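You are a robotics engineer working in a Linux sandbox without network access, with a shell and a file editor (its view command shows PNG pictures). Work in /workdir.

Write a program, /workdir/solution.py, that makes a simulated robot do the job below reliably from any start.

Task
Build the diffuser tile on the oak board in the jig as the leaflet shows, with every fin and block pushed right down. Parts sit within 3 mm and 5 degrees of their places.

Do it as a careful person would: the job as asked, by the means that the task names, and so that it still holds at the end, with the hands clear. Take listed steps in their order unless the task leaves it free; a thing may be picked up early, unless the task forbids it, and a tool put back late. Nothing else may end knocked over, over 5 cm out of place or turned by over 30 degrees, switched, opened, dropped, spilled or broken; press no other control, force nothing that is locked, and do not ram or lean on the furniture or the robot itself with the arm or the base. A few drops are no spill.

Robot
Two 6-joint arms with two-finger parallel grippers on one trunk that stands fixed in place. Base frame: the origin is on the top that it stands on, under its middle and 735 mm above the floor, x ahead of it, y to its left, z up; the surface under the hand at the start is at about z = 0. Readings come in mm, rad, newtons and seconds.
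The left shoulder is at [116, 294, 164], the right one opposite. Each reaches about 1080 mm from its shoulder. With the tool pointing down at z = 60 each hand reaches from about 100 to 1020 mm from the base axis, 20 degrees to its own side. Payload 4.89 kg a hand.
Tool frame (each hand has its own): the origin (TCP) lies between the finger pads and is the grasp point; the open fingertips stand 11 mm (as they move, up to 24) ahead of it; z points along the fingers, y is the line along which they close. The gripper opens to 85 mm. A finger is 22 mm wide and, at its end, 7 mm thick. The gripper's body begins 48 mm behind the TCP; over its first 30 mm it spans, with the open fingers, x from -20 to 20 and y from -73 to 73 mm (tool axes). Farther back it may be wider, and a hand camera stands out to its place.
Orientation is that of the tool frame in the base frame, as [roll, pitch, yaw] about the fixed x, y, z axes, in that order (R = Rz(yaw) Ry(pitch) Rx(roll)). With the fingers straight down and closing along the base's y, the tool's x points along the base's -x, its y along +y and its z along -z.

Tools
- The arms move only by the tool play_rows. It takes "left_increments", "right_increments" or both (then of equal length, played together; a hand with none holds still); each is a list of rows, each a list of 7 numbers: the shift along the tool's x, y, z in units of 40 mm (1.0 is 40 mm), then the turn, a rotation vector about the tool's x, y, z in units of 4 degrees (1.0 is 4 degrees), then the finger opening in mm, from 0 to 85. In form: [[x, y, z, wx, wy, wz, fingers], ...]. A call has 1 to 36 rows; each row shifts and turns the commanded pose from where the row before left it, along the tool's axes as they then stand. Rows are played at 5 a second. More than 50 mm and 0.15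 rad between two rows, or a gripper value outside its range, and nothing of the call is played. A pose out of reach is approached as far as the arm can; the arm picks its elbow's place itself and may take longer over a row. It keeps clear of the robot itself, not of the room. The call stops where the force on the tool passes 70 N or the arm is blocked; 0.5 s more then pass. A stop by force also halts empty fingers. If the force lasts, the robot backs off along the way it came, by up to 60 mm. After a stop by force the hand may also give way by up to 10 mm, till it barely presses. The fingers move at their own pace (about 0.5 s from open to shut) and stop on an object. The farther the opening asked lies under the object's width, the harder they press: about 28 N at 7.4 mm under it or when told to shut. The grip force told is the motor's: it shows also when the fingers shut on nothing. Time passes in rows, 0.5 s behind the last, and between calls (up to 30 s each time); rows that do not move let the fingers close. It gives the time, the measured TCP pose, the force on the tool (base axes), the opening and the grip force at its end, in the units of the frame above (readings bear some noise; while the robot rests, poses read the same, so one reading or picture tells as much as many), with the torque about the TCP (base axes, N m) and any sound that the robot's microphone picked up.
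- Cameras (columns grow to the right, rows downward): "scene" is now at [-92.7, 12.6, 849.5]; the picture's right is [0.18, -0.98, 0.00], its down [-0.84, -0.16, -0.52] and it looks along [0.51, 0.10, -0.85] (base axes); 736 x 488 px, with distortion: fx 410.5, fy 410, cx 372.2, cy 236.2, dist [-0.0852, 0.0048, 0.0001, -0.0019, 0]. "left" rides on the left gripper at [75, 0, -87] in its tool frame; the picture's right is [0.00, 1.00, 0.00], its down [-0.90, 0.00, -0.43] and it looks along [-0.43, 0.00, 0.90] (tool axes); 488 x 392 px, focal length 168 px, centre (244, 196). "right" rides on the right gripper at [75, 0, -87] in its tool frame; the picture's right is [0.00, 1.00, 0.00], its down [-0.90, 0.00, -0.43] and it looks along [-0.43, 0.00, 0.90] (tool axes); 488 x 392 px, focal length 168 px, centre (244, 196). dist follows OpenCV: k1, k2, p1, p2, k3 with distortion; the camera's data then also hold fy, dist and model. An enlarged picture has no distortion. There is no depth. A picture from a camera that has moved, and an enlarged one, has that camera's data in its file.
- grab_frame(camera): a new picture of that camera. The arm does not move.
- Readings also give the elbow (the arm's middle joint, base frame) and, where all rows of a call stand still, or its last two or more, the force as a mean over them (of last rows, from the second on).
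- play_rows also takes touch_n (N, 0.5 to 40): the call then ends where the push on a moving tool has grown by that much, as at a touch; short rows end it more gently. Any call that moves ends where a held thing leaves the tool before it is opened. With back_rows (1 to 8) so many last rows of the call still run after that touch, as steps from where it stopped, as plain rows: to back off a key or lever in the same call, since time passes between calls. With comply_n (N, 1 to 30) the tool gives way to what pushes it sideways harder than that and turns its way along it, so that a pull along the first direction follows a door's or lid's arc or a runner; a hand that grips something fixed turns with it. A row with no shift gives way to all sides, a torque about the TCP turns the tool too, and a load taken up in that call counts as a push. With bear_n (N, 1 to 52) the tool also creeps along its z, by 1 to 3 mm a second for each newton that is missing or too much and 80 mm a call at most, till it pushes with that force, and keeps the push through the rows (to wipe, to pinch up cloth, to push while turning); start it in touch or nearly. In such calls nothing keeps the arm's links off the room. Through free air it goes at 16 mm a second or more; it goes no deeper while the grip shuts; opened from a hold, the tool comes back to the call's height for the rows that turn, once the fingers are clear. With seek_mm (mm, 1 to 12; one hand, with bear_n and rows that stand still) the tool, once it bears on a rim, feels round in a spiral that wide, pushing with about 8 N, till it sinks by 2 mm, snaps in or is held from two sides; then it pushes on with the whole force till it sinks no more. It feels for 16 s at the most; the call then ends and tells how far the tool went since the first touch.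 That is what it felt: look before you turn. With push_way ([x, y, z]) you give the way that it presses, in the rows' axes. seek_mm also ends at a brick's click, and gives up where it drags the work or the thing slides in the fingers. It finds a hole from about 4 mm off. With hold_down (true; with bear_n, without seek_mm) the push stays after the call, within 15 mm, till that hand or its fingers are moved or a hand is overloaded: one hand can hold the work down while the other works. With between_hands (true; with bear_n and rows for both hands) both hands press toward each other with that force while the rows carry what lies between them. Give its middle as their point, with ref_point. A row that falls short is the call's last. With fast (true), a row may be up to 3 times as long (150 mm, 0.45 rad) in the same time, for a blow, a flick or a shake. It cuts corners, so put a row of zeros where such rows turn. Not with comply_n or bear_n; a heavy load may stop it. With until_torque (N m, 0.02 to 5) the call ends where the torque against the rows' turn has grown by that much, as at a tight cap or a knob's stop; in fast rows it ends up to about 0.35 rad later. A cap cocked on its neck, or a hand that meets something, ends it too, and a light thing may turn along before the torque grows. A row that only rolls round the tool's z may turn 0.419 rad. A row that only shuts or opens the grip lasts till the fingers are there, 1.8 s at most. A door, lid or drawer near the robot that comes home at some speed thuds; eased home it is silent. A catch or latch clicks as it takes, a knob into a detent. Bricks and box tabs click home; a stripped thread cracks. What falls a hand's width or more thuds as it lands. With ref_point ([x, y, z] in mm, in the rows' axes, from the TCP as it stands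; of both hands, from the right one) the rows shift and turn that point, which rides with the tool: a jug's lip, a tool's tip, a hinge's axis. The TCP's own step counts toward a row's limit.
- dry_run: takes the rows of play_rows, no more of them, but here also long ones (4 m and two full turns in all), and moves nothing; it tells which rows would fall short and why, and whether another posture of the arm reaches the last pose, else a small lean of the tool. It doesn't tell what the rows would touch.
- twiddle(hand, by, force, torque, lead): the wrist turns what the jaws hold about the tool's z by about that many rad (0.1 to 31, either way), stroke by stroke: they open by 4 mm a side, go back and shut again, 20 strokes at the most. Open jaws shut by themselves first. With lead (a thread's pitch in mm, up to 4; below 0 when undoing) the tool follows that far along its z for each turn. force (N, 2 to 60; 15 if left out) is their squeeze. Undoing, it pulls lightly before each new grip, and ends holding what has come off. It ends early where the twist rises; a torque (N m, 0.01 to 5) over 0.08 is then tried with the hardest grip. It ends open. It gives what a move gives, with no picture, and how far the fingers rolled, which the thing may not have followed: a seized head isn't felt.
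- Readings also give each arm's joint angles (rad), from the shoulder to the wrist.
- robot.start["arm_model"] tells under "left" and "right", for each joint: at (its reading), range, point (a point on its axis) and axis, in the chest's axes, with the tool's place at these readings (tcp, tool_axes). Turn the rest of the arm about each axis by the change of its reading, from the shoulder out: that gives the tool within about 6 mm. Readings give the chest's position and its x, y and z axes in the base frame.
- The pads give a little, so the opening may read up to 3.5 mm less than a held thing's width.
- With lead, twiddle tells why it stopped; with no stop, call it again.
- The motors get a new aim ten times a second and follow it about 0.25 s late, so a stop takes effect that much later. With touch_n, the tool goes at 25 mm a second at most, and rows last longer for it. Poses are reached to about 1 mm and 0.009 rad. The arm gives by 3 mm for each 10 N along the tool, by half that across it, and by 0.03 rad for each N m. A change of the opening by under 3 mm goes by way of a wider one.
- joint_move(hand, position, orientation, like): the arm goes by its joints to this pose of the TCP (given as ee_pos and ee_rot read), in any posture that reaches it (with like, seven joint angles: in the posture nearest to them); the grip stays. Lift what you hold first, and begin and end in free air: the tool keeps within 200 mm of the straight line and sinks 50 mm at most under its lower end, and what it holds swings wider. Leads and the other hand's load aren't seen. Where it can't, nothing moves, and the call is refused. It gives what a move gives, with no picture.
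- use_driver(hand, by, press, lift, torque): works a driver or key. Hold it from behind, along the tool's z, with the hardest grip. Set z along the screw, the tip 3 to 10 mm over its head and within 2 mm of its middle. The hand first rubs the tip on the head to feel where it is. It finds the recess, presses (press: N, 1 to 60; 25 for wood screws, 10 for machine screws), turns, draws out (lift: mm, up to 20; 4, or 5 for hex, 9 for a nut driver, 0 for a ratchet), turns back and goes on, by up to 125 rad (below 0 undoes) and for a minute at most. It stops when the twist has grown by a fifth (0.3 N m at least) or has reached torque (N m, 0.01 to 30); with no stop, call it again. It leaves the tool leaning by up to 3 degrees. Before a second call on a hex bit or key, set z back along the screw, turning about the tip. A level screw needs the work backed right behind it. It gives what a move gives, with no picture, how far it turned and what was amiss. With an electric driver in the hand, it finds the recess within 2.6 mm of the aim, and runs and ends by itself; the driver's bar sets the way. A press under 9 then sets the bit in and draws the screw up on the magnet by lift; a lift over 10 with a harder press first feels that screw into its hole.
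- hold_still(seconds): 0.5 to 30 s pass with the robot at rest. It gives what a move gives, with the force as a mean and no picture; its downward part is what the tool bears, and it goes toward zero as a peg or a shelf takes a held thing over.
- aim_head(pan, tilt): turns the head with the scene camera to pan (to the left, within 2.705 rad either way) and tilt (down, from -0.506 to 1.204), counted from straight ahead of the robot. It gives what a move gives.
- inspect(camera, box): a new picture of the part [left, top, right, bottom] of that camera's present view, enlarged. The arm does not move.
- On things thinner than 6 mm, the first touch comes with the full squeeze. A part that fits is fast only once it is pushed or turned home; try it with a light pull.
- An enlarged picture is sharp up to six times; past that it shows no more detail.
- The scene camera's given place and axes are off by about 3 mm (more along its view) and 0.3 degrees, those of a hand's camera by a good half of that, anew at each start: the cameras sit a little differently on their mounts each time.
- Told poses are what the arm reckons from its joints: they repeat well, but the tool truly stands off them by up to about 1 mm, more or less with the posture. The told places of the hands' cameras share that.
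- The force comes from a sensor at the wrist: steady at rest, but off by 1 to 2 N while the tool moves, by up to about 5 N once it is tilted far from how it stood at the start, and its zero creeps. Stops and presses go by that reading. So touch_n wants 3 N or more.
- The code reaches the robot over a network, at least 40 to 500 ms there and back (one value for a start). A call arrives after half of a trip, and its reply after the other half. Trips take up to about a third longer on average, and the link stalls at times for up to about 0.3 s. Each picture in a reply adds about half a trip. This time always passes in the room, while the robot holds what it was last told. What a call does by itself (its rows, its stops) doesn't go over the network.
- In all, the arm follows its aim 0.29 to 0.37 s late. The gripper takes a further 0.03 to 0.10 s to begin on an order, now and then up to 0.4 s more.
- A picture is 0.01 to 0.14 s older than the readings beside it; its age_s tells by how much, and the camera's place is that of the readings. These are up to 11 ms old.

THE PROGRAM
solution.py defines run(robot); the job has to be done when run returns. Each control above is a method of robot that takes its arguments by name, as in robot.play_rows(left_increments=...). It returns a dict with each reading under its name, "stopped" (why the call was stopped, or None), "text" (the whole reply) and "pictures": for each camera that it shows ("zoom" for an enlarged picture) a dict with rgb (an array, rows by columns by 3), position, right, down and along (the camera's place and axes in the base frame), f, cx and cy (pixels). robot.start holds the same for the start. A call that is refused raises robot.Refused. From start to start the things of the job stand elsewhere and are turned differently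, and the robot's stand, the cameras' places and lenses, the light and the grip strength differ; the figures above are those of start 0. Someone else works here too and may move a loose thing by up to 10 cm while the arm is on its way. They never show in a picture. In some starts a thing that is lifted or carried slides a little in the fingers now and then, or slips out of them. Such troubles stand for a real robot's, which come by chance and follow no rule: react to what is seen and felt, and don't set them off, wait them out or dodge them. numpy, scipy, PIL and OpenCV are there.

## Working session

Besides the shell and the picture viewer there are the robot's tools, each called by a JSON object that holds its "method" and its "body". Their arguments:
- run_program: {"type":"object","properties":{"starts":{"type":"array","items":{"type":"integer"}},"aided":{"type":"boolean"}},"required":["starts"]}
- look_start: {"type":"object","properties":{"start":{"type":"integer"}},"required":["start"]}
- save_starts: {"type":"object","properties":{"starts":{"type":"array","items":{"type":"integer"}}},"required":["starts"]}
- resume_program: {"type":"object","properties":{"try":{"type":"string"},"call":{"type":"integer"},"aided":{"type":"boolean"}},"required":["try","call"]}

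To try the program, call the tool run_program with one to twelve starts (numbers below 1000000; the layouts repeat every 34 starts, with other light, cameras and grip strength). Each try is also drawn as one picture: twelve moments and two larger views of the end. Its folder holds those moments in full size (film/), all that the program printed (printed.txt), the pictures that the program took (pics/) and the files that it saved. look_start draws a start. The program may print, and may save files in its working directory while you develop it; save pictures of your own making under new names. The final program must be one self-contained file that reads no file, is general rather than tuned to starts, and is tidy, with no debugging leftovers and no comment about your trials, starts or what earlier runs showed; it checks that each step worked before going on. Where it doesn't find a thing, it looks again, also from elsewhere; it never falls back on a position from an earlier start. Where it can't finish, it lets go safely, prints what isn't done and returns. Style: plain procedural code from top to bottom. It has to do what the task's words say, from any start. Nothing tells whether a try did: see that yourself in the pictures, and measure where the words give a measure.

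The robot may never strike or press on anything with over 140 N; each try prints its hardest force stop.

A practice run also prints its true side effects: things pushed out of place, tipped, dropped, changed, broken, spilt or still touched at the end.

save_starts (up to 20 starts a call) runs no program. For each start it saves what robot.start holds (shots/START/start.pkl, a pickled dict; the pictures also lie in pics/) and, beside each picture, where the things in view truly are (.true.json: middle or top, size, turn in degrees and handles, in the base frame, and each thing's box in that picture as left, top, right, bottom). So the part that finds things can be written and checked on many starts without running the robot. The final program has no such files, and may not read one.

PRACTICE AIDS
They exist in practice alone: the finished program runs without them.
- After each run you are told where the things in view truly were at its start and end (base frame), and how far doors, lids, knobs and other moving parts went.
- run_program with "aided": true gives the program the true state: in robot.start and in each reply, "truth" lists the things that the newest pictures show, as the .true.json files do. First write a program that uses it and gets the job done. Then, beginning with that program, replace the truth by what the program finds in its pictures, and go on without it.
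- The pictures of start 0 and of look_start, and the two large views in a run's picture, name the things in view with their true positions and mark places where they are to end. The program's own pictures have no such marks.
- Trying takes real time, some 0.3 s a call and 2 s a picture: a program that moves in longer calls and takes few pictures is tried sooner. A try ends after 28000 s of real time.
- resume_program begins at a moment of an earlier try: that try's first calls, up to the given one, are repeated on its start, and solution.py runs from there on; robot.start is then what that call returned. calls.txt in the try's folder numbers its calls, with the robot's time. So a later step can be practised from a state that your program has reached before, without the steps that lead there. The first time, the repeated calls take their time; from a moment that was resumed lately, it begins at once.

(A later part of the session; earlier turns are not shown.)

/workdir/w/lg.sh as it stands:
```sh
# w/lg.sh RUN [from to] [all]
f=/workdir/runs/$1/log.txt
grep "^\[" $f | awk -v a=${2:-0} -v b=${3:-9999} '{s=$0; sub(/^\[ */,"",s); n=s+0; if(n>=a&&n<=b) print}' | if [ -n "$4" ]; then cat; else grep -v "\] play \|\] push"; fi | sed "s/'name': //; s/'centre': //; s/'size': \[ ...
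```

{"method": "run_program", "body": {"starts": [5023,5019,5011,5014,5095,5062,5003], "aided": true}}

```text
start 5023: the program ran to its end; ended at 1098 s after 546 calls; force stops 0; side effects: none; picture: runs/032_start5023/film.png
truly, at the start (base frame, mm): birch fin middle [231.0, -241.0, 29.0], turned -16.0 degrees; walnut fin middle [616.0, -293.0, 26.0], turned 101.0 degrees; birch fin middle [241.0, -206.0, 29.0], turned -16.0 degrees; walnut fin middle [652.0, -286.0, 26.0], turned 101.0 degrees; birch fin middle [251.0, -172.0, 29.0], turned -16.0 degrees; walnut fin middle [687.0, -278.0, 26.0], turned 101.0 degrees; birch fin middle [261.0, -137.0, 29.0], turned -16.0 degrees; walnut fin middle [722.0, -271.0, 26.0], turned 101.0 degrees; medium teal block middle [699.0, -114.0, 23.0], turned -21.0 degrees; short yellow block middle [88.0, -294.0, 13.0], turned -6.0 degrees; tall red block middle [867.0, -214.0, 32.0], turned 18.0 degrees; short yellow block middle [69.0, -117.0, 13.0], turned -13.0 degrees; tall red block middle [776.0, -122.0, 32.0], turned 18.0 degrees; medium teal block middle [862.0, -134.0, 23.0], turned 46.0 degrees; tall red block middle [92.0, -202.0, 32.0], turned -24.0 degrees; medium teal block middle [800.0, -270.0, 23.0], turned -9.0 degrees
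truly, at the end (base frame, mm): birch fin middle [470.0, -244.0, 35.0], turned 0.0 degrees; walnut fin middle [400.0, -174.0, 38.0], turned 90.0 degrees; birch fin middle [470.0, -197.0, 35.0], turned 0.0 degrees; walnut fin middle [447.0, -174.0, 38.0], turned 90.0 degrees; birch fin middle [470.0, -150.0, 35.0], turned 0.0 degrees; walnut fin middle [494.0, -174.0, 38.0], turned 90.0 degrees; birch fin middle [470.0, -103.0, 35.0], turned 0.0 degrees; walnut fin middle [541.0, -174.0, 38.0], turned 90.0 degrees; medium teal block middle [423.0, -127.0, 41.0], turned 0.0 degrees; short yellow block middle [517.0, -221.0, 31.0], turned 90.0 degrees; tall red block middle [423.0, -221.0, 50.0], turned -90.0 degrees; short yellow block middle [471.0, -126.0, 31.0], turned 90.0 degrees; tall red block middle [470.0, -173.0, 50.0], turned -90.0 degrees; medium teal block middle [470.0, -220.0, 41.0], turned 90.0 degrees; tall red block middle [517.0, -126.0, 50.0], turned 0.0 degrees; medium teal block middle [517.0, -173.0, 41.0], turned 0.0 degrees
birch fin 4: the birch part slipped out of the fingers
yellow block of the back row: the yellow part slipped out of the fingers
teal block of the back row: the teal block of the back row caught on the rim
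yellow block of the middle row: the yellow block of the middle row caught on the rim
red block of the middle row: the red block of the middle row caught on the rim
yellow block of the front row: the yellow part slipped out of the fingers
red block of the front row: the red block of the front row caught on the rim
The tile is built.
calls 546 pics 65 [543 1094.8]

start 5019: the program ran to its end; ended at 1150 s after 540 calls; force stops 0; side effects: none; picture: runs/032_start5019/film.png
truly, at the start (base frame, mm): birch fin middle [185.0, 351.0, 29.0], turned -95.0 degrees; walnut fin middle [233.0, -29.0, 26.0], turned -8.0 degrees; birch fin middle [220.0, 347.0, 29.0], turned -95.0 degrees; walnut fin middle [228.0, -64.0, 26.0], turned -8.0 degrees; birch fin middle [256.0, 344.0, 29.0], turned -95.0 degrees; walnut fin middle [223.0, -100.0, 26.0], turned -8.0 degrees; birch fin middle [292.0, 341.0, 29.0], turned -95.0 degrees; walnut fin middle [218.0, -136.0, 26.0], turned -8.0 degrees; medium teal block middle [297.0, -228.0, 23.0], turned -71.0 degrees; short yellow block middle [322.0, 469.0, 13.0], turned -60.0 degrees; tall red block middle [308.0, -322.0, 32.0], turned -101.0 degrees; short yellow block middle [413.0, 508.0, 13.0], turned -90.0 degrees; tall red block middle [373.0, -157.0, 32.0], turned -92.0 degrees; medium teal block middle [397.0, -286.0, 23.0], turned -59.0 degrees; tall red block middle [376.0, 397.0, 32.0], turned -86.0 degrees; medium teal block middle [184.0, -209.0, 23.0], turned -91.0 degrees
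truly, at the end (base frame, mm): birch fin middle [255.0, 130.0, 35.0], turned -90.0 degrees; walnut fin middle [325.0, 201.0, 38.0], turned 0.0 degrees; birch fin middle [302.0, 130.0, 35.0], turned -90.0 degrees; walnut fin middle [325.0, 153.0, 38.0], turned 0.0 degrees; birch fin middle [349.0, 130.0, 35.0], turned -90.0 degrees; walnut fin middle [325.0, 106.0, 38.0], turned 0.0 degrees; birch fin middle [396.0, 130.0, 35.0], turned -90.0 degrees; walnut fin middle [325.0, 59.0, 38.0], turned 0.0 degrees; medium teal block middle [373.0, 177.0, 41.0], turned -180.0 degrees; short yellow block middle [325.0, 177.0, 31.0], turned -90.0 degrees; tall red block middle [279.0, 178.0, 50.0], turned 0.0 degrees; short yellow block middle [372.0, 129.0, 31.0], turned -90.0 degrees; tall red block middle [325.0, 130.0, 50.0], turned -90.0 degrees; medium teal block middle [325.0, 83.0, 41.0], turned 0.0 degrees; tall red block middle [372.0, 82.0, 50.0], turned -180.0 degrees; medium teal block middle [278.0, 130.0, 41.0], turned -90.0 degrees
yellow block of the back row: the yellow part slipped out of the fingers
yellow block of the back row: the fingers did not close on the yellow part
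teal block of the back row: the teal block of the back row caught on the rim
teal block of the back row: the teal part slipped out of the fingers
red block of the back row: the red part slipped out of the fingers
yellow block of the middle row: the yellow part slipped out of the fingers
red block of the middle row: the red part slipped out of the fingers
teal block of the front row: the teal part slipped out of the fingers
The tile is built.
calls 540 pics 73 [537 1146.9]

start 5011: the program ran to its end; ended at 1011 s after 453 calls; force stops 0; side effects: none; picture: runs/032_start5011/film.png
truly, at the start (base frame, mm): birch fin middle [787.0, 83.0, 29.0], turned 152.0 degrees; walnut fin middle [360.0, 215.0, 26.0], turned -87.0 degrees; birch fin middle [770.0, 51.0, 29.0], turned 152.0 degrees; walnut fin middle [324.0, 213.0, 26.0], turned -87.0 degrees; birch fin middle [753.0, 20.0, 29.0], turned 152.0 degrees; walnut fin middle [288.0, 212.0, 26.0], turned -87.0 degrees; birch fin middle [736.0, -12.0, 29.0], turned 152.0 degrees; walnut fin middle [252.0, 210.0, 26.0], turned -87.0 degrees; medium teal block middle [312.0, 6.0, 23.0], turned 174.0 degrees; short yellow block middle [844.0, 206.0, 13.0], turned -175.0 degrees; tall red block middle [63.0, 75.0, 32.0], turned 11.0 degrees; short yellow block middle [950.0, -18.0, 13.0], turned 169.0 degrees; tall red block middle [307.0, 85.0, 32.0], turned -145.0 degrees; medium teal block middle [167.0, 103.0, 23.0], turned -172.0 degrees; tall red block middle [964.0, 79.0, 32.0], turned 61.0 degrees; medium teal block middle [188.0, 260.0, 23.0], turned -169.0 degrees
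truly, at the end (base frame, mm): birch fin middle [530.0, 4.0, 35.0], turned 0.0 degrees; walnut fin middle [601.0, 75.0, 38.0], turned -90.0 degrees; birch fin middle [530.0, 146.0, 35.0], turned 180.0 degrees; walnut fin middle [554.0, 75.0, 38.0], turned -90.0 degrees; birch fin middle [530.0, 98.0, 35.0], turned -180.0 degrees; walnut fin middle [506.0, 75.0, 38.0], turned -90.0 degrees; birch fin middle [530.0, 51.0, 35.0], turned -180.0 degrees; walnut fin middle [460.0, 75.0, 38.0], turned -90.0 degrees; medium teal block middle [577.0, 28.0, 41.0], turned -90.0 degrees; short yellow block middle [531.0, 27.0, 31.0], turned -180.0 degrees; tall red block middle [530.0, 75.0, 50.0], turned 90.0 degrees; short yellow block middle [578.0, 75.0, 31.0], turned 90.0 degrees; tall red block middle [483.0, 27.0, 50.0], turned -90.0 degrees; medium teal block middle [483.0, 75.0, 41.0], turned -180.0 degrees; tall red block middle [577.0, 122.0, 50.0], turned 0.0 degrees; medium teal block middle [530.0, 122.0, 41.0], turned -90.0 degrees
red block of the back row: the red part slipped out of the fingers
red block of the middle row: the red part slipped out of the fingers
teal block of the front row: the teal part slipped out of the fingers
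The tile is built.
calls 453 pics 49 [450 1007.2]

start 5014: the program ran to its end; ended at 679 s after 290 calls; force stops 0; side effects: none; picture: runs/032_start5014/film.png
truly, at the start (base frame, mm): birch fin middle [733.0, 117.0, 29.0], turned -166.0 degrees; walnut fin middle [382.0, 62.0, 26.0], turned -93.0 degrees; birch fin middle [741.0, 82.0, 29.0], turned -166.0 degrees; walnut fin middle [347.0, 64.0, 26.0], turned -93.0 degrees; birch fin middle [750.0, 47.0, 29.0], turned -166.0 degrees; walnut fin middle [311.0, 66.0, 26.0], turned -93.0 degrees; birch fin middle [759.0, 12.0, 29.0], turned -166.0 degrees; walnut fin middle [275.0, 68.0, 26.0], turned -93.0 degrees; medium teal block middle [281.0, 209.0, 23.0], turned -144.0 degrees; short yellow block middle [947.0, 183.0, 13.0], turned -151.0 degrees; tall red block middle [87.0, 138.0, 32.0], turned 94.0 degrees; short yellow block middle [924.0, -47.0, 13.0], turned 173.0 degrees; tall red block middle [214.0, 12.0, 32.0], turned 137.0 degrees; medium teal block middle [115.0, 20.0, 23.0], turned -157.0 degrees; tall red block middle [887.0, 80.0, 32.0], turned 164.0 degrees; medium teal block middle [202.0, 178.0, 23.0], turned -176.0 degrees
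truly, at the end (base frame, mm): birch fin middle [418.0, -39.0, 15.0], turned -88.0 degrees; walnut fin middle [380.0, 59.0, 26.0], turned -93.0 degrees; birch fin middle [531.0, 4.0, 35.0], turned 180.0 degrees; walnut fin middle [347.0, 64.0, 26.0], turned -93.0 degrees; birch fin middle [530.0, 99.0, 35.0], turned 180.0 degrees; walnut fin middle [311.0, 66.0, 26.0], turned -93.0 degrees; birch fin middle [530.0, 51.0, 35.0], turned -180.0 degrees; walnut fin middle [275.0, 68.0, 26.0], turned -93.0 degrees; medium teal block middle [281.0, 209.0, 23.0], turned -144.0 degrees; short yellow block middle [947.0, 183.0, 13.0], turned -151.0 degrees; tall red block middle [87.0, 138.0, 32.0], turned 94.0 degrees; short yellow block middle [924.0, -47.0, 13.0], turned 173.0 degrees; tall red block middle [214.0, 12.0, 32.0], turned 137.0 degrees; medium teal block middle [115.0, 20.0, 23.0], turned -157.0 degrees; tall red block middle [887.0, 80.0, 32.0], turned 164.0 degrees; medium teal block middle [202.0, 178.0, 23.0], turned -176.0 degrees
birch fin 1: the birch part slipped out of the fingers
birch fin 1: stopped in row 1 (left hand): the held thing left the tool; the commanded pose is now the measured one
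birch fin 1: the birch part slipped out of the fingers
birch fin 2: the birch part slipped out of the fingers
birch fin 4: no birch part is found that a hand can take
birch fin 4: no birch part is found that a hand can take
birch fin 4: no birch part is found that a hand can take
birch fin 4: no birch part is found that a hand can take
birch fin 4: no birch part is found that a hand can take
birch fin 4: no birch part is found that a hand can take
birch fin 4: no birch part is found that a hand can take
birch fin 4: no birch part is found that a hand can take
birch fin 4: no birch part is found that a hand can take
birch fin 4: no birch part is found that a hand can take
birch fin 4: no birch part is found that a hand can take
birch fin 4: no birch part is found that a hand can take
birch fin 4: no birch part is found that a hand can take
Stopped: gave up on the birch fin 4. Not done: birch fin 4, walnut fin 1, walnut fin 2, walnut fin 3, walnut fin 4, yellow block of the back row, teal block of the back row, red block of the back row, yellow block of the middle row, teal block of the middle row, red block of the middle row, yellow block of the front row, teal block of the front row, red block of the front row.
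calls 290 pics 77 [288  675.8]

start 5095: the program ran to its end; ended at 724 s after 348 calls; force stops 0; side effects: none; picture: runs/032_start5095/film.png
truly, at the start (base frame, mm): birch fin middle [774.0, 185.0, 29.0], turned -180.0 degrees; walnut fin middle [357.0, 128.0, 26.0], turned -91.0 degrees; birch fin middle [774.0, 149.0, 29.0], turned -180.0 degrees; walnut fin middle [321.0, 128.0, 26.0], turned -91.0 degrees; birch fin middle [774.0, 113.0, 29.0], turned -180.0 degrees; walnut fin middle [285.0, 129.0, 26.0], turned -91.0 degrees; birch fin middle [775.0, 77.0, 29.0], turned -180.0 degrees; walnut fin middle [249.0, 129.0, 26.0], turned -91.0 degrees; medium teal block middle [173.0, 91.0, 23.0], turned 159.0 degrees; short yellow block middle [888.0, 300.0, 13.0], turned -143.0 degrees; tall red block middle [101.0, 119.0, 32.0], turned -159.0 degrees; short yellow block middle [898.0, 12.0, 13.0], turned 180.0 degrees; tall red block middle [195.0, 10.0, 32.0], turned -95.0 degrees; medium teal block middle [101.0, 50.0, 23.0], turned -51.0 degrees; tall red block middle [968.0, 90.0, 32.0], turned 81.0 degrees; medium teal block middle [179.0, 178.0, 23.0], turned 146.0 degrees
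truly, at the end (base frame, mm): birch fin middle [530.0, 146.0, 35.0], turned 180.0 degrees; walnut fin middle [601.0, 75.0, 38.0], turned -90.0 degrees; birch fin middle [530.0, 99.0, 35.0], turned 180.0 degrees; walnut fin middle [554.0, 75.0, 38.0], turned -90.0 degrees; birch fin middle [530.0, 52.0, 35.0], turned 180.0 degrees; walnut fin middle [393.0, 95.0, 3.0], turned -92.0 degrees; birch fin middle [530.0, 5.0, 35.0], turned 180.0 degrees; walnut fin middle [249.0, 129.0, 26.0], turned -91.0 degrees; medium teal block middle [173.0, 91.0, 23.0], turned 159.0 degrees; short yellow block middle [888.0, 300.0, 13.0], turned -143.0 degrees; tall red block middle [101.0, 119.0, 32.0], turned -159.0 degrees; short yellow block middle [898.0, 12.0, 13.0], turned 180.0 degrees; tall red block middle [195.0, 10.0, 32.0], turned -95.0 degrees; medium teal block middle [101.0, 50.0, 23.0], turned -51.0 degrees; tall red block middle [968.0, 90.0, 32.0], turned 81.0 degrees; medium teal block middle [179.0, 178.0, 23.0], turned 146.0 degrees
birch fin 4: the birch part slipped out of the fingers
walnut fin 3: the walnut part slipped out of the fingers
walnut fin 3: the fingers did not close on the walnut part
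walnut fin 3: the fingers did not close on the walnut part
walnut fin 3: the fingers did not close on the walnut part
walnut fin 3: the fingers did not close on the walnut part
walnut fin 3: the fingers did not close on the walnut part
walnut fin 3: the fingers did not close on the walnut part
walnut fin 3: the fingers did not close on the walnut part
walnut fin 3: the fingers did not close on the walnut part
walnut fin 3: the fingers did not close on the walnut part
walnut fin 3: the fingers did not close on the walnut part
walnut fin 3: the fingers did not close on the walnut part
walnut fin 3: the fingers did not close on the walnut part
Stopped: gave up on the walnut fin 3. Not done: walnut fin 3, walnut fin 4, yellow block of the back row, teal block of the back row, red block of the back row, yellow block of the middle row, teal block of the middle row, red block of the middle row, yellow block of the front row, teal block of the front row, red block of the front row.
calls 348 pics 65 [345  719.3]

start 5062: the program ran to its end; ended at 1444 s after 617 calls; force stops 0; side effects: none; picture: runs/032_start5062/film.png
truly, at the start (base frame, mm): birch fin middle [784.0, 225.0, 29.0], turned 164.0 degrees; walnut fin middle [370.0, 65.0, 26.0], turned -76.0 degrees; birch fin middle [774.0, 190.0, 29.0], turned 164.0 degrees; walnut fin middle [335.0, 56.0, 26.0], turned -76.0 degrees; birch fin middle [764.0, 155.0, 29.0], turned 164.0 degrees; walnut fin middle [300.0, 48.0, 26.0], turned -76.0 degrees; birch fin middle [754.0, 121.0, 29.0], turned 164.0 degrees; walnut fin middle [265.0, 40.0, 26.0], turned -76.0 degrees; medium teal block middle [197.0, 101.0, 23.0], turned 168.0 degrees; short yellow block middle [913.0, 235.0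, 13.0], turned 174.0 degrees; tall red block middle [130.0, 108.0, 32.0], turned -168.0 degrees; short yellow block middle [906.0, -9.0, 13.0], turned -153.0 degrees; tall red block middle [180.0, -14.0, 32.0], turned 173.0 degrees; medium teal block middle [85.0, -9.0, 23.0], turned 171.0 degrees; tall red block middle [929.0, 81.0, 32.0], turned -153.0 degrees; medium teal block middle [240.0, 263.0, 23.0], turned -51.0 degrees
truly, at the end (base frame, mm): birch fin middle [530.0, 5.0, 35.0], turned 0.0 degrees; walnut fin middle [600.0, 75.0, 38.0], turned -90.0 degrees; birch fin middle [530.0, 146.0, 35.0], turned 180.0 degrees; walnut fin middle [553.0, 75.0, 38.0], turned -90.0 degrees; birch fin middle [530.0, 99.0, 35.0], turned 180.0 degrees; walnut fin middle [506.0, 75.0, 38.0], turned 90.0 degrees; birch fin middle [530.0, 52.0, 35.0], turned -180.0 degrees; walnut fin middle [459.0, 75.0, 38.0], turned -90.0 degrees; medium teal block middle [577.0, 28.0, 41.0], turned 180.0 degrees; short yellow block middle [530.0, 28.0, 31.0], turned -180.0 degrees; tall red block middle [530.0, 75.0, 50.0], turned 180.0 degrees; short yellow block middle [483.0, 122.0, 31.0], turned 180.0 degrees; tall red block middle [483.0, 28.0, 50.0], turned -180.0 degrees; medium teal block middle [530.0, 122.0, 41.0], turned -90.0 degrees; tall red block middle [576.0, 122.0, 50.0], turned -90.0 degrees; medium teal block middle [483.0, 75.0, 41.0], turned 0.0 degrees
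birch fin 2: the birch part slipped out of the fingers
birch fin 2: the birch fin 2 is not right down
walnut fin 3: the walnut part slipped out of the fingers
walnut fin 3: stopped in row 1 (left hand): the held thing left the tool; the commanded pose is now the measured one
teal block of the back row: the teal part slipped out of the fingers
yellow block of the middle row: the yellow part slipped out of the fingers
yellow block of the middle row: stopped in row 1 (left hand): the held thing left the tool; the commanded pose is now the measured one
red block of the front row: the red part slipped out of the fingers
red block of the front row: the red part slipped out of the fingers
The tile is built.
calls 617 pics 80 [614 1440.2]

start 5003: the program ran to its end; ended at 1268 s after 517 calls; force stops 0; side effects: none; picture: runs/032_start5003/film.png
truly, at the start (base frame, mm): birch fin middle [773.0, 187.0, 29.0], turned 156.0 degrees; walnut fin middle [387.0, 139.0, 26.0], turned -87.0 degrees; birch fin middle [759.0, 154.0, 29.0], turned 156.0 degrees; walnut fin middle [352.0, 137.0, 26.0], turned -87.0 degrees; birch fin middle [744.0, 121.0, 29.0], turned 156.0 degrees; walnut fin middle [316.0, 135.0, 26.0], turned -87.0 degrees; birch fin middle [730.0, 88.0, 29.0], turned 156.0 degrees; walnut fin middle [280.0, 133.0, 26.0], turned -87.0 degrees; medium teal block middle [194.0, 91.0, 23.0], turned -154.0 degrees; short yellow block middle [892.0, 202.0, 13.0], turned -167.0 degrees; tall red block middle [113.0, 144.0, 32.0], turned -150.0 degrees; short yellow block middle [889.0, -28.0, 13.0], turned 173.0 degrees; tall red block middle [233.0, -14.0, 32.0], turned -143.0 degrees; tall red block middle [988.0, 10.0, 32.0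], turned 98.0 degrees; medium teal block middle [306.0, 295.0, 23.0], turned 151.0 degrees; short yellow block middle [228.0, 294.0, 13.0], turned 62.0 degrees
truly, at the end (base frame, mm): birch fin middle [520.0, 128.0, 21.0], turned 178.0 degrees; walnut fin middle [601.0, 73.0, 42.0], turned -90.0 degrees; birch fin middle [530.0, 3.0, 35.0], turned 0.0 degrees; walnut fin middle [352.0, 137.0, 26.0], turned -87.0 degrees; birch fin middle [530.0, 97.0, 35.0], turned -180.0 degrees; walnut fin middle [316.0, 135.0, 26.0], turned -87.0 degrees; birch fin middle [530.0, 50.0, 35.0], turned -180.0 degrees; walnut fin middle [280.0, 133.0, 26.0], turned -87.0 degrees; medium teal block middle [194.0, 91.0, 23.0], turned -154.0 degrees; short yellow block middle [892.0, 202.0, 13.0], turned -167.0 degrees; tall red block middle [113.0, 144.0, 32.0], turned -150.0 degrees; short yellow block middle [889.0, -28.0, 13.0], turned 173.0 degrees; tall red block middle [233.0, -14.0, 32.0], turned -143.0 degrees; medium teal block middle [113.0, 42.0, 23.0], turned -175.0 degrees; tall red block middle [988.0, 10.0, 32.0], turned 98.0 degrees; medium teal block middle [306.0, 295.0, 23.0], turned 151.0 degrees
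birch fin 4: the birch part slipped out of the fingers
walnut fin 1: the walnut fin 1 is not right down
walnut fin 1: the walnut fin 1 is not right down
walnut fin 1: the walnut fin 1 is not right down
walnut fin 1: the walnut fin 1 is not right down
walnut fin 1: injected drop
walnut fin 1: the walnut fin 1 is not right down
walnut fin 1: the walnut fin 1 is not right down
walnut fin 1: the walnut fin 1 is not right down
walnut fin 1: the walnut fin 1 is not right down
walnut fin 1: the walnut fin 1 is not right down
walnut fin 1: the walnut fin 1 is not right down
walnut fin 1: the walnut fin 1 is not right down
walnut fin 1: the walnut fin 1 is not right down
Stopped: gave up on the walnut fin 1. Not done: walnut fin 1, walnut fin 2, walnut fin 3, walnut fin 4, yellow block of the back row, teal block of the back row, red block of the back row, yellow block of the middle row, teal block of the middle row, red block of the middle row, yellow block of the front row, teal block of the front row, red block of the front row.
calls 517 pics 93 [514 1263.7]
```

```bash
cd /workdir; echo == 5014; W=170 sh w/lg.sh 032_start5014 | grep -v "look_for" | sed -n 3,40p; echo == 5095; W=170 sh w/lg.sh 032_start5095 | grep -A14 "walnut part slipped" ; echo == 5003;  W=170 sh w/lg.sh 032_start5003 | grep -B2 -A22 "birch part slipped"
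```

```text
== 5014
[ 42  110.0] look_closely #15 l b(732.6,117.2,6.0,14.0) err[-0.4  0.2 -0. ] -0
[ 46  119.3] SETBACK in play the birch part slipped out of the fingers [('left', '(732.6,117.2,135.9,-166.0)', 0.0)]
[ 47  120.1] SETBACK in play stopped in row 1 (left hand): the held thing left the tool; the commanded pose is now the measured one [('left', '(732.9,117.4,135.9,-166.1)'
[ 55  130.4] fit_part #18 birch score 0.74 mid [731.1 126.4  19.3] yaw -167 tilt 91 TRUE ([731.0, 126.0, 19.0], -167.0, 90)
[ 62  153.5] grasp l birch [167.  46.   6.] (776.9,137.5,36.1,-166.9) tilt 2 open 56.0 gap 2 w 46.0 RELAY
[ 68  167.2] set_down l (553.9,242.4,25.4,117.0)
[ 75  175.9] fit_part #21 birch score 0.76 mid [532.3 283.9   3.8] yaw 117 tilt 92 TRUE ([532.0, 283.0, 3.0], 117.0, 90)
[ 82  199.5] grasp l birch [167.  46.   6.] (554.3,242.2,22.4,117.2) tilt 0 open 68.0 gap 8 w 46.0 RELAY
[ 84  209.5] INJECT travel 0.99 at [395.1, 19.5, 369.2] w 34.0
[ 84  209.5] SETBACK in play the birch part slipped out of the fingers [('left', '(395.1,19.5,369.2,-28.8)', 34.0)]
[ 90  219.9] fit_part #24 birch score 0.50 mid [418.4 -39.2  14.2] yaw -88 tilt 71 TRUE ([418.0, -39.0, 15.0], -88.0, 71)
[ 96  238.1] fit_part #27 birch score 0.66 mid [418.4 -39.6  14.9] yaw -87 tilt 71 TRUE ([418.0, -39.0, 15.0], -88.0, 71)
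[ 96  238.1] drag birch to [418.4 -39.6  14.9] TRUE {'birch fin', [418.0, -39.0, 15.0], 'yaw': -88.0, 'tilt': 71, [3.0, 27.0]}
[102  253.8] fit_part #30 birch score 0.65 mid [418.3 -39.5  14.4] yaw 93 tilt 71 TRUE ([418.0, -39.0, 15.0], -88.0, 71)
[102  253.8] drag birch to [418.3 -39.5  14.4] TRUE {'birch fin', [418.0, -39.0, 15.0], 'yaw': -88.0, 'tilt': 71, [3.0, 27.0]}
[108  268.3] fit_part #33 birch score 0.65 mid [418.6 -39.1  15.8] yaw 92 tilt 69 TRUE ([418.0, -39.0, 15.0], -88.0, 71)
[108  268.3] drag birch to [418.6 -39.1  15.8] TRUE {'birch fin', [418.0, -39.0, 15.0], 'yaw': -88.0, 'tilt': 71, [3.0, 27.0]}
[114  284.1] fit_part #36 birch score 0.63 mid [418.8 -39.2  15.6] yaw 92 tilt 69 TRUE ([418.0, -39.0, 15.0], -88.0, 71)
[114  284.1] drag birch to [418.8 -39.2  15.6] TRUE {'birch fin', [418.0, -39.0, 15.0], 'yaw': -88.0, 'tilt': 71, [3.0, 27.0]}
[122  302.2] fit_part #39 birch score 0.64 mid [419.  -39.3  15.9] yaw 92 tilt 69 TRUE ([418.0, -39.0, 15.0], -88.0, 71)
[124  310.6] look_closely #40 l b(741.4,82.4,6.0,14.0) err[ 0.4  0.4 -0. ] -0
[128  319.9] grasp l birch [167.   6.  46.] (741.4,82.4,55.9,-166.0) tilt 0 open 28.0 gap 8 w 6.0 
[136  334.3] press_home birch fin 1 done
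[138  336.6] look_closely PERTURB -2.0
[138  336.6] look_closely #41 l b(751.9,48.1,6.0,14.0) err[ 1.9  1.1 -0. ] -0
[143  347.3] INJECT lift 0.60 at [751.5, 47.8, 95.6] w 0.0
[143  347.3] SETBACK in play the birch part slipped out of the fingers [('left', '(751.5,47.8,95.6,-166.1)', 0.0)]
[151  358.4] fit_part #44 birch score 0.40 mid [750.6  47.7  30.6] yaw -166 tilt 1 TRUE ([750.0, 47.0, 29.0], -166.0, 0)
[153  367.4] look_closely #45 l b(759.1,12.4,6.0,-166.0) err[0.1 0.4 0. ] -0
[157  376.8] grasp l birch [167.   6.  46.] (759.1,12.4,55.9,14.0) tilt 0 open 28.0 gap 7 w 6.0 
[166  392.4] press_home birch fin 2 done
[169  395.7] look_closely #46 l b(750.2,47.4,6.0,-166.1) err[0.2 0.4 0. ] -0
[173  405.0] grasp l birch [167.   6.  46.] (750.2,47.4,55.9,13.9) tilt 0 open 28.0 gap 11 w 6.0 
[181  419.4] press_home birch fin 3 done
== 5095
[170  337.1] SETBACK in play the walnut part slipped out of the fingers [('left', '(430.5,85.5,138.7,89.6)', 0.0)]
[177  344.5] fit_part #28 walnut score 0.82 mid [393.2  94.6   3.2] yaw -91 tilt 85 TRUE ([393.0, 95.0, 3.0], -92.0, 90)
[183  361.6] fit_part #31 walnut score 0.84 mid [393.2  94.8   3.3] yaw -92 tilt 89 TRUE ([393.0, 95.0, 3.0], -92.0, 90)
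[189  378.9] SETBACK in grasp the fingers did not close on the walnut part [('left', '(391.6,47.9,32.6,88.4)', 28.4)]
[197  390.8] fit_part #34 walnut score 0.85 mid [393.3  94.7   3.1] yaw 88 tilt 90 TRUE ([393.0, 95.0, 3.0], -92.0, 90)
[203  410.4] SETBACK in grasp the fingers did not close on the walnut part [('left', '(392.0,47.7,33.0,-91.4)', 27.5)]
[211  421.3] fit_part #37 walnut score 0.82 mid [392.8  94.5   2.7] yaw 89 tilt 89 TRUE ([393.0, 95.0, 3.0], -92.0, 90)
[218  440.4] SETBACK in grasp the fingers did not close on the walnut part [('left', '(391.7,47.4,32.9,88.2)', 28.4)]
[226  454.2] fit_part #40 walnut score 0.83 mid [393.4  94.3   3.3] yaw 88 tilt 94 TRUE ([393.0, 95.0, 3.0], -92.0, 90)
[232  472.7] SETBACK in grasp the fingers did not close on the walnut part [('left', '(392.5,47.4,33.3,-91.7)', 28.4)]
[239  482.7] fit_part #43 walnut score 0.84 mid [392.8  94.5   3. ] yaw 88 tilt 89 TRUE ([393.0, 95.0, 3.0], -92.0, 90)
[245  501.6] SETBACK in grasp the fingers did not close on the walnut part [('left', '(391.9,47.2,33.0,88.4)', 28.4)]
[253  515.5] fit_part #46 walnut score 0.84 mid [393.2  94.4   2.9] yaw -92 tilt 94 TRUE ([393.0, 95.0, 3.0], -92.0, 90)
[259  535.3] SETBACK in grasp the fingers did not close on the walnut part [('left', '(392.3,47.1,32.6,-91.8)', 28.4)]
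[267  546.1] fit_part #49 walnut score 0.85 mid [392.8  94.7   3.1] yaw -92 tilt 91 TRUE ([393.0, 95.0, 3.0], -92.0, 90)
== 5003
[ 98  248.6] grasp l birch [167.   6.  46.] (773.0,187.6,55.9,156.3) tilt 0 open 28.0 gap 11 w 6.1 
[102  256.1] INJECT down 0.99 at [530.1, 146.3, 82.9] w 0.0
[102  256.1] SETBACK in play the birch part slipped out of the fingers [('left', '(530.1,146.3,82.9,179.9)', 0.0)]
[108  272.1] press_home birch fin 4 done
[111  277.2] look_closely #20 l w(387.4,139.6,6.0,-86.9) err[0.4 0.6 0. ] 0
[115  288.0] grasp l walnut [167.   6.  40.] (387.4,139.6,49.9,93.1) tilt 0 open 28.0 gap 4 w 6.1 
[139  335.6] jiggle 18.7 (600.9,78.1,99.6,89.7)
[147  350.5] SETBACK in press_home the walnut fin 1 is not right down [('left', '(600.6,75.4,130.0,89.7)', 0.0)]
[155  364.1] fit_part #23 walnut score 0.25 mid [601.2  73.5  43.9] yaw 90 tilt 3 TRUE ([601.0, 73.0, 42.0], -90.0, 3)
[161  382.6] fit_part #26 walnut score 0.34 mid [600.8  74.3  43.4] yaw 90 tilt 4 TRUE ([601.0, 73.0, 42.0], -90.0, 3)
[172  415.2] SETBACK in press_home the walnut fin 1 is not right down [('left', '(600.6,75.4,130.0,89.9)', 0.0)]
[180  429.0] fit_part #29 walnut score 0.26 mid [601.2  73.4  42.1] yaw -89 tilt 3 TRUE ([601.0, 73.0, 42.0], -89.0, 3)
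[186  447.4] fit_part #32 walnut score 0.33 mid [600.8  74.3  43.9] yaw -89 tilt 4 TRUE ([601.0, 73.0, 42.0], -89.0, 3)
[199  485.5] jiggle 5.2 (601.2,76.9,99.6,89.8)
[207  500.1] SETBACK in press_home the walnut fin 1 is not right down [('left', '(600.6,75.4,130.0,89.9)', 0.0)]
[215  513.7] fit_part #35 walnut score 0.25 mid [601.7  74.7  41.8] yaw -90 tilt 3 TRUE ([601.0, 74.0, 42.0], -90.0, 3)
[221  532.4] fit_part #38 walnut score 0.34 mid [599.4  73.7  44. ] yaw 90 tilt 175 TRUE ([601.0, 74.0, 42.0], -90.0, 3)
[234  572.1] jiggle 5.1 (600.8,75.8,93.1,90.0)
[242  586.3] SETBACK in press_home the walnut fin 1 is not right down [('left', '(600.6,75.4,130.0,90.1)', 0.0)]
[251  601.3] fit_part #41 walnut score 0.28 mid [600.6  74.5  42.1] yaw 90 tilt 3 TRUE ([600.0, 74.0, 42.0], -90.0, 4)
[257  620.4] fit_part #44 walnut score 0.33 mid [597.7  73.9  42.9] yaw -90 tilt 173 TRUE ([600.0, 74.0, 42.0], -90.0, 4)
[268  654.4] INJECT push 0.85 at [601.2, 78.0, 64.2] w 6.1
[268  654.4] SETBACK in play injected drop [('left', '(601.2,78.0,64.2,89.9)', 6.1)]
[277  670.5] fit_part #47 walnut score 0.25 mid [602.3  74.9  40.4] yaw 89 tilt 1 TRUE ([601.0, 74.0, 42.0], -90.0, 3)
[283  689.6] fit_part #50 walnut score 0.34 mid [599.5  73.9  43. ] yaw -90 tilt 173 TRUE ([601.0, 74.0, 42.0], -90.0, 3)
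```

```bash
cd /workdir; wc -l src/*.py; cat w/build.sh; cat src/00_head.py src/20_motion.py
```

```text
   85 src/00_head.py
  118 src/10_arm.py
  144 src/20_motion.py
  219 src/30_vision.py
  221 src/40_survey.py
  211 src/45_locate.py
  516 src/50_job.py
 1514 total
cd /workdir; cat src/*.py > solution.py; if [ "$1" = dev ]; then cat w/dev.py >> solution.py; fi; python3 -c "import solution" && wc -l solution.py
"""Builds the diffuser tile: birch fins, walnut fins, then the blocks row by row from the back.

Lengths are in mm and angles in rad. A pose is a 4 x 4 matrix, in the base frame unless it is said otherwise.
The board's own x runs along its grooves to the right, and its y to the back, as the leaflet shows it.
"""
import itertools
from types import SimpleNamespace as Record

import cv2
import numpy as np
from scipy.optimize import least_squares
from scipy.spatial.transform import Rotation

ROWS = {"back": ("teal", "yellow", "red"), "middle": ("yellow", "red", "teal"), "front": ("red", "teal", "yellow")}
SIZE = {"birch": (167, 6, 46), "walnut": (167, 6, 40), "yellow": (40, 40, 26), "teal": (40, 40, 46), "red": (40, 40, 64)}
FINS, BLOCKS = ("birch", "walnut"), ("yellow", "teal", "red")
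PITCH, BOARD_TOP, LATTICE_TOP, GROOVE_DEPTH = 47, 18, 58, 6
RACK_PITCH, RACK_FLOOR = 36, 6
# The room: a door stands just beyond the table's left end, at this x of the board; elsewhere an elbow may overhang it.
DOOR, TABLE_BEHIND, ROOM_BEHIND = -672, 190, 340


class Setback(Exception):
    """A step did not work."""


# ---------------------------------------------------------------- geometry

DOWN = np.diag([-1.0, 1.0, -1.0, 1.0])


def shift(x, y, z):
    pose = np.eye(4)
    pose[:3, 3] = x, y, z
    return pose


def turn(x, y, z):
    pose = np.eye(4)
    pose[:3, :3] = Rotation.from_rotvec([x, y, z]).as_matrix()
    return pose


def raised(pose, by):
    return shift(0, 0, by) @ pose


def spot(x, y, z, yaw):
    return shift(x, y, z) @ turn(0, 0, yaw)


def inverse(pose):
    return np.linalg.inv(pose)


def carry(pose, points):
    return points @ pose[:3, :3].T + pose[:3, 3]


def twist(pose):
    return Rotation.from_matrix(pose[:3, :3]).as_rotvec()


def yaw_of(pose):
    return np.arctan2(pose[1, 0], pose[0, 0])


def distance(a, b):
    return np.linalg.norm(a[:2, 3] - b[:2, 3])


def between(a, b, share):
    step = inverse(a) @ b
    return a @ shift(*share * step[:3, 3]) @ turn(*share * twist(step))


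def grid(*axes):
    return np.stack(np.meshgrid(*axes, indexing="ij"), -1).reshape(-1, len(axes)).astype(float)


def box(length, width, height):
    """The corners of a box whose origin is the middle of its underside."""
    return grid([-length / 2, length / 2], [-width / 2, width / 2], [0, height])


# ---------------------------------------------------------------- moving

def tool_pose(reading, hand):
    pose = shift(*reading[hand + "_ee_pos"])
    pose[:3, :3] = Rotation.from_euler("xyz", reading[hand + "_ee_rot"]).as_matrix()
    return pose


def play(job, hand, tools, **options):
    """Plays the poses as rows. Returns whether a touch ended them; any other stop is a setback, as is a lost load."""
    for first in range(0, len(tools), 36):
        batch = [job.aim[hand], *tools[first:first + 36]]
        steps = [inverse(a) @ b for a, b in zip(batch, batch[1:])]
        rows = [np.r_[step[:3, 3] / 40, np.degrees(twist(step)) / 4, job.opening[hand]].tolist() for step in steps]
        job.reading = job.robot.play_rows(**{hand + "_increments": rows}, **options)
        reached, stopped, load = tool_pose(job.reading, hand), job.reading["stopped"], job.load[hand]
        astray = np.linalg.norm(reached[:3, 3] - batch[-1][:3, 3]) > 12
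        job.aim[hand] = reached if stopped or astray or "bear_n" in options else batch[-1]
        if load and job.reading[hand + "_width"] < load.size[1] - 4:
            load.part.pose, load.part.lost, job.load[hand] = reached @ load.pose, True, None
            raise Setback(f"the {load.part.kind} part slipped out of the fingers")
        if stopped and ("as much as was asked" in stopped or "seek_mm" in options):
            return True
        if stopped:
            raise Setback(stopped)
        if astray:
            break
    return False


def straight(job, hand, goal, stride=30, **options):
    step = inverse(job.aim[hand]) @ goal
    count = int(max(np.linalg.norm(step[:3, 3]) / stride, np.linalg.norm(twist(step)) / 0.12)) + 1
    return play(job, hand, [between(job.aim[hand], goal, (k + 1) / count) for k in range(count)], **options)


def set_fingers(job, hand, opening):
    if opening != job.opening[hand]:
        job.opening[hand] = opening
        play(job, hand, [job.aim[hand]] * 3)


def settle(job, hand, goal):
    """Goes the last short way to a pose in free air, and corrects the aim by what the arm reports."""
    for _ in range(3):
        if not np.allclose(job.aim[hand], goal, atol=1e-4):
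            straight(job, hand, goal)
        reached = tool_pose(job.reading, hand)
        job.aim[hand] = between(goal, reached, 0.7)
        if np.abs(reached - goal)[:3, 3].max() < 0.8 and np.linalg.norm(twist(inverse(goal) @ reached)) < 0.012:
            return


def leg(a, b, stride):
    """Postures from a to b, so close that no part of the hand goes much over stride from one to the next."""
    swing, reach, height, pitch, lean, roll = b - a
    travel = np.linalg.norm([swing * (max(a[1], b[1]) + WRIST_OFFSET), reach, height]) + HAND * np.hypot(pitch, lean)
    count = int(max(travel, 320 * (abs(swing + roll) + np.hypot(pitch, lean))) / stride) + 1
    return a + (b - a) * np.arange(1, count + 1)[:, None] / count


def stopovers(start, goal):
    """Postures to try on the way: above both ends at growing heights, then others at random."""
    for rise, end in itertools.product((0, 30, 70, 130, 220), (start, goal)):
        yield np.r_[end[:2], max(min(start[2], 400), min(goal[2], 400)) + rise, end[3:]]
    chance = np.random.default_rng(0)
    for attempt in range(900):
        share = np.clip(chance.uniform(-0.4, 1.4, 6), 0, 1)
        spread = np.array([0.5, 150, 150, 0.15, 0.15, 0.5]) * min(0.2 + attempt / 200, 1.3)
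        yield start + (goal - start) * share + chance.normal(0, spread) + (0, 0, 50, 0, 0, 0)


def route(job, hand, goal, berth):
    """Poses that lead the hand to a posture without touching anything, or None."""
    def gaps(*postures):
        return clearance(job, hand, np.vstack(postures), job.opening[hand], job.load[hand], berth=berth)

    def free(a, b):
        found = gaps(a, leg(a, b, 15))
        along = np.arange(len(found)) / 2
        return (found >= np.minimum(np.minimum(found[0] + along, found[-1] + along[::-1]) - 2, 10)).all()

    def poses(stops):
        return list(skeleton(hand, np.vstack([np.vstack([leg(a, b, 42), b]) for a, b in zip(stops, stops[1:])]))[1])

    start = posture_of(hand, job.aim[hand])
    if gaps(goal)[0] <= 0:
        return None
    if free(start, goal):
        return poses([start, goal])
    sides = [[start]], [[goal]]
    for stop in stopovers(start, goal):
        if gaps(stop)[0] > 10:
            joined = []
            for ways in sides:
                nearest = sorted(ways, key=lambda way: 12 * len(way) + len(leg(way[-1], stop, 42)))[:3]
                way = next((way for way in nearest if free(way[-1], stop)), None)
                if way:
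                    ways.append(way + [stop])
                    joined.append(ways[-1])
            if len(joined) == 2:
                return poses(joined[0] + joined[1][-2::-1])
    return None


def follow(job, hand, goal):
    """Takes the hand to a posture, giving the other arm a wider berth whenever the robot stops short; says if it got there."""
    for berth in (15, 50, 80):
        tools = route(job, hand, goal, berth)
        if tools is None:
            break
        play(job, hand, tools)
        if job.aim[hand] is tools[-1]:
            return True
    return False


def make_way(job, hand, postures):
    """Stands the other arm upright, facing so that this one has room for these postures."""
    other = OTHER[hand]
    centres, radii, _ = arm_balls(hand, postures, 85)
    now = posture_of(other, job.aim[other])

    def gap(posture):
        balls, sizes, _ = arm_balls(other, posture[None], 85)
        return min(ball_gaps(centres, radii, balls[0], sizes).min(), 70)

    if now[2] > 650 and gap(now) >= 70:
        return
    stands = [np.array([now[0] + swing, reach, 716, 0, 0, 0]) for swing in np.arange(-12, 13) / 4 for reach in (170, 280)]
    stands = (stand for stand in sorted(stands, key=lambda s: 10 * abs(s[0] - now[0]) + s[1] / 100 - gap(s))
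              if clearance(job, other, leg(np.r_[now[0], stand[1:]], stand, 20), 85).min() > 5)
    for stand in itertools.islice(stands, 8):
        if follow(job, other, stand):
            return


def travel(job, hand, goal):
    """Takes the hand through free air to a pose."""
    if not follow(job, hand, posture_of(hand, goal)):
        raise Setback("no free way")
    settle(job, hand, goal)
```

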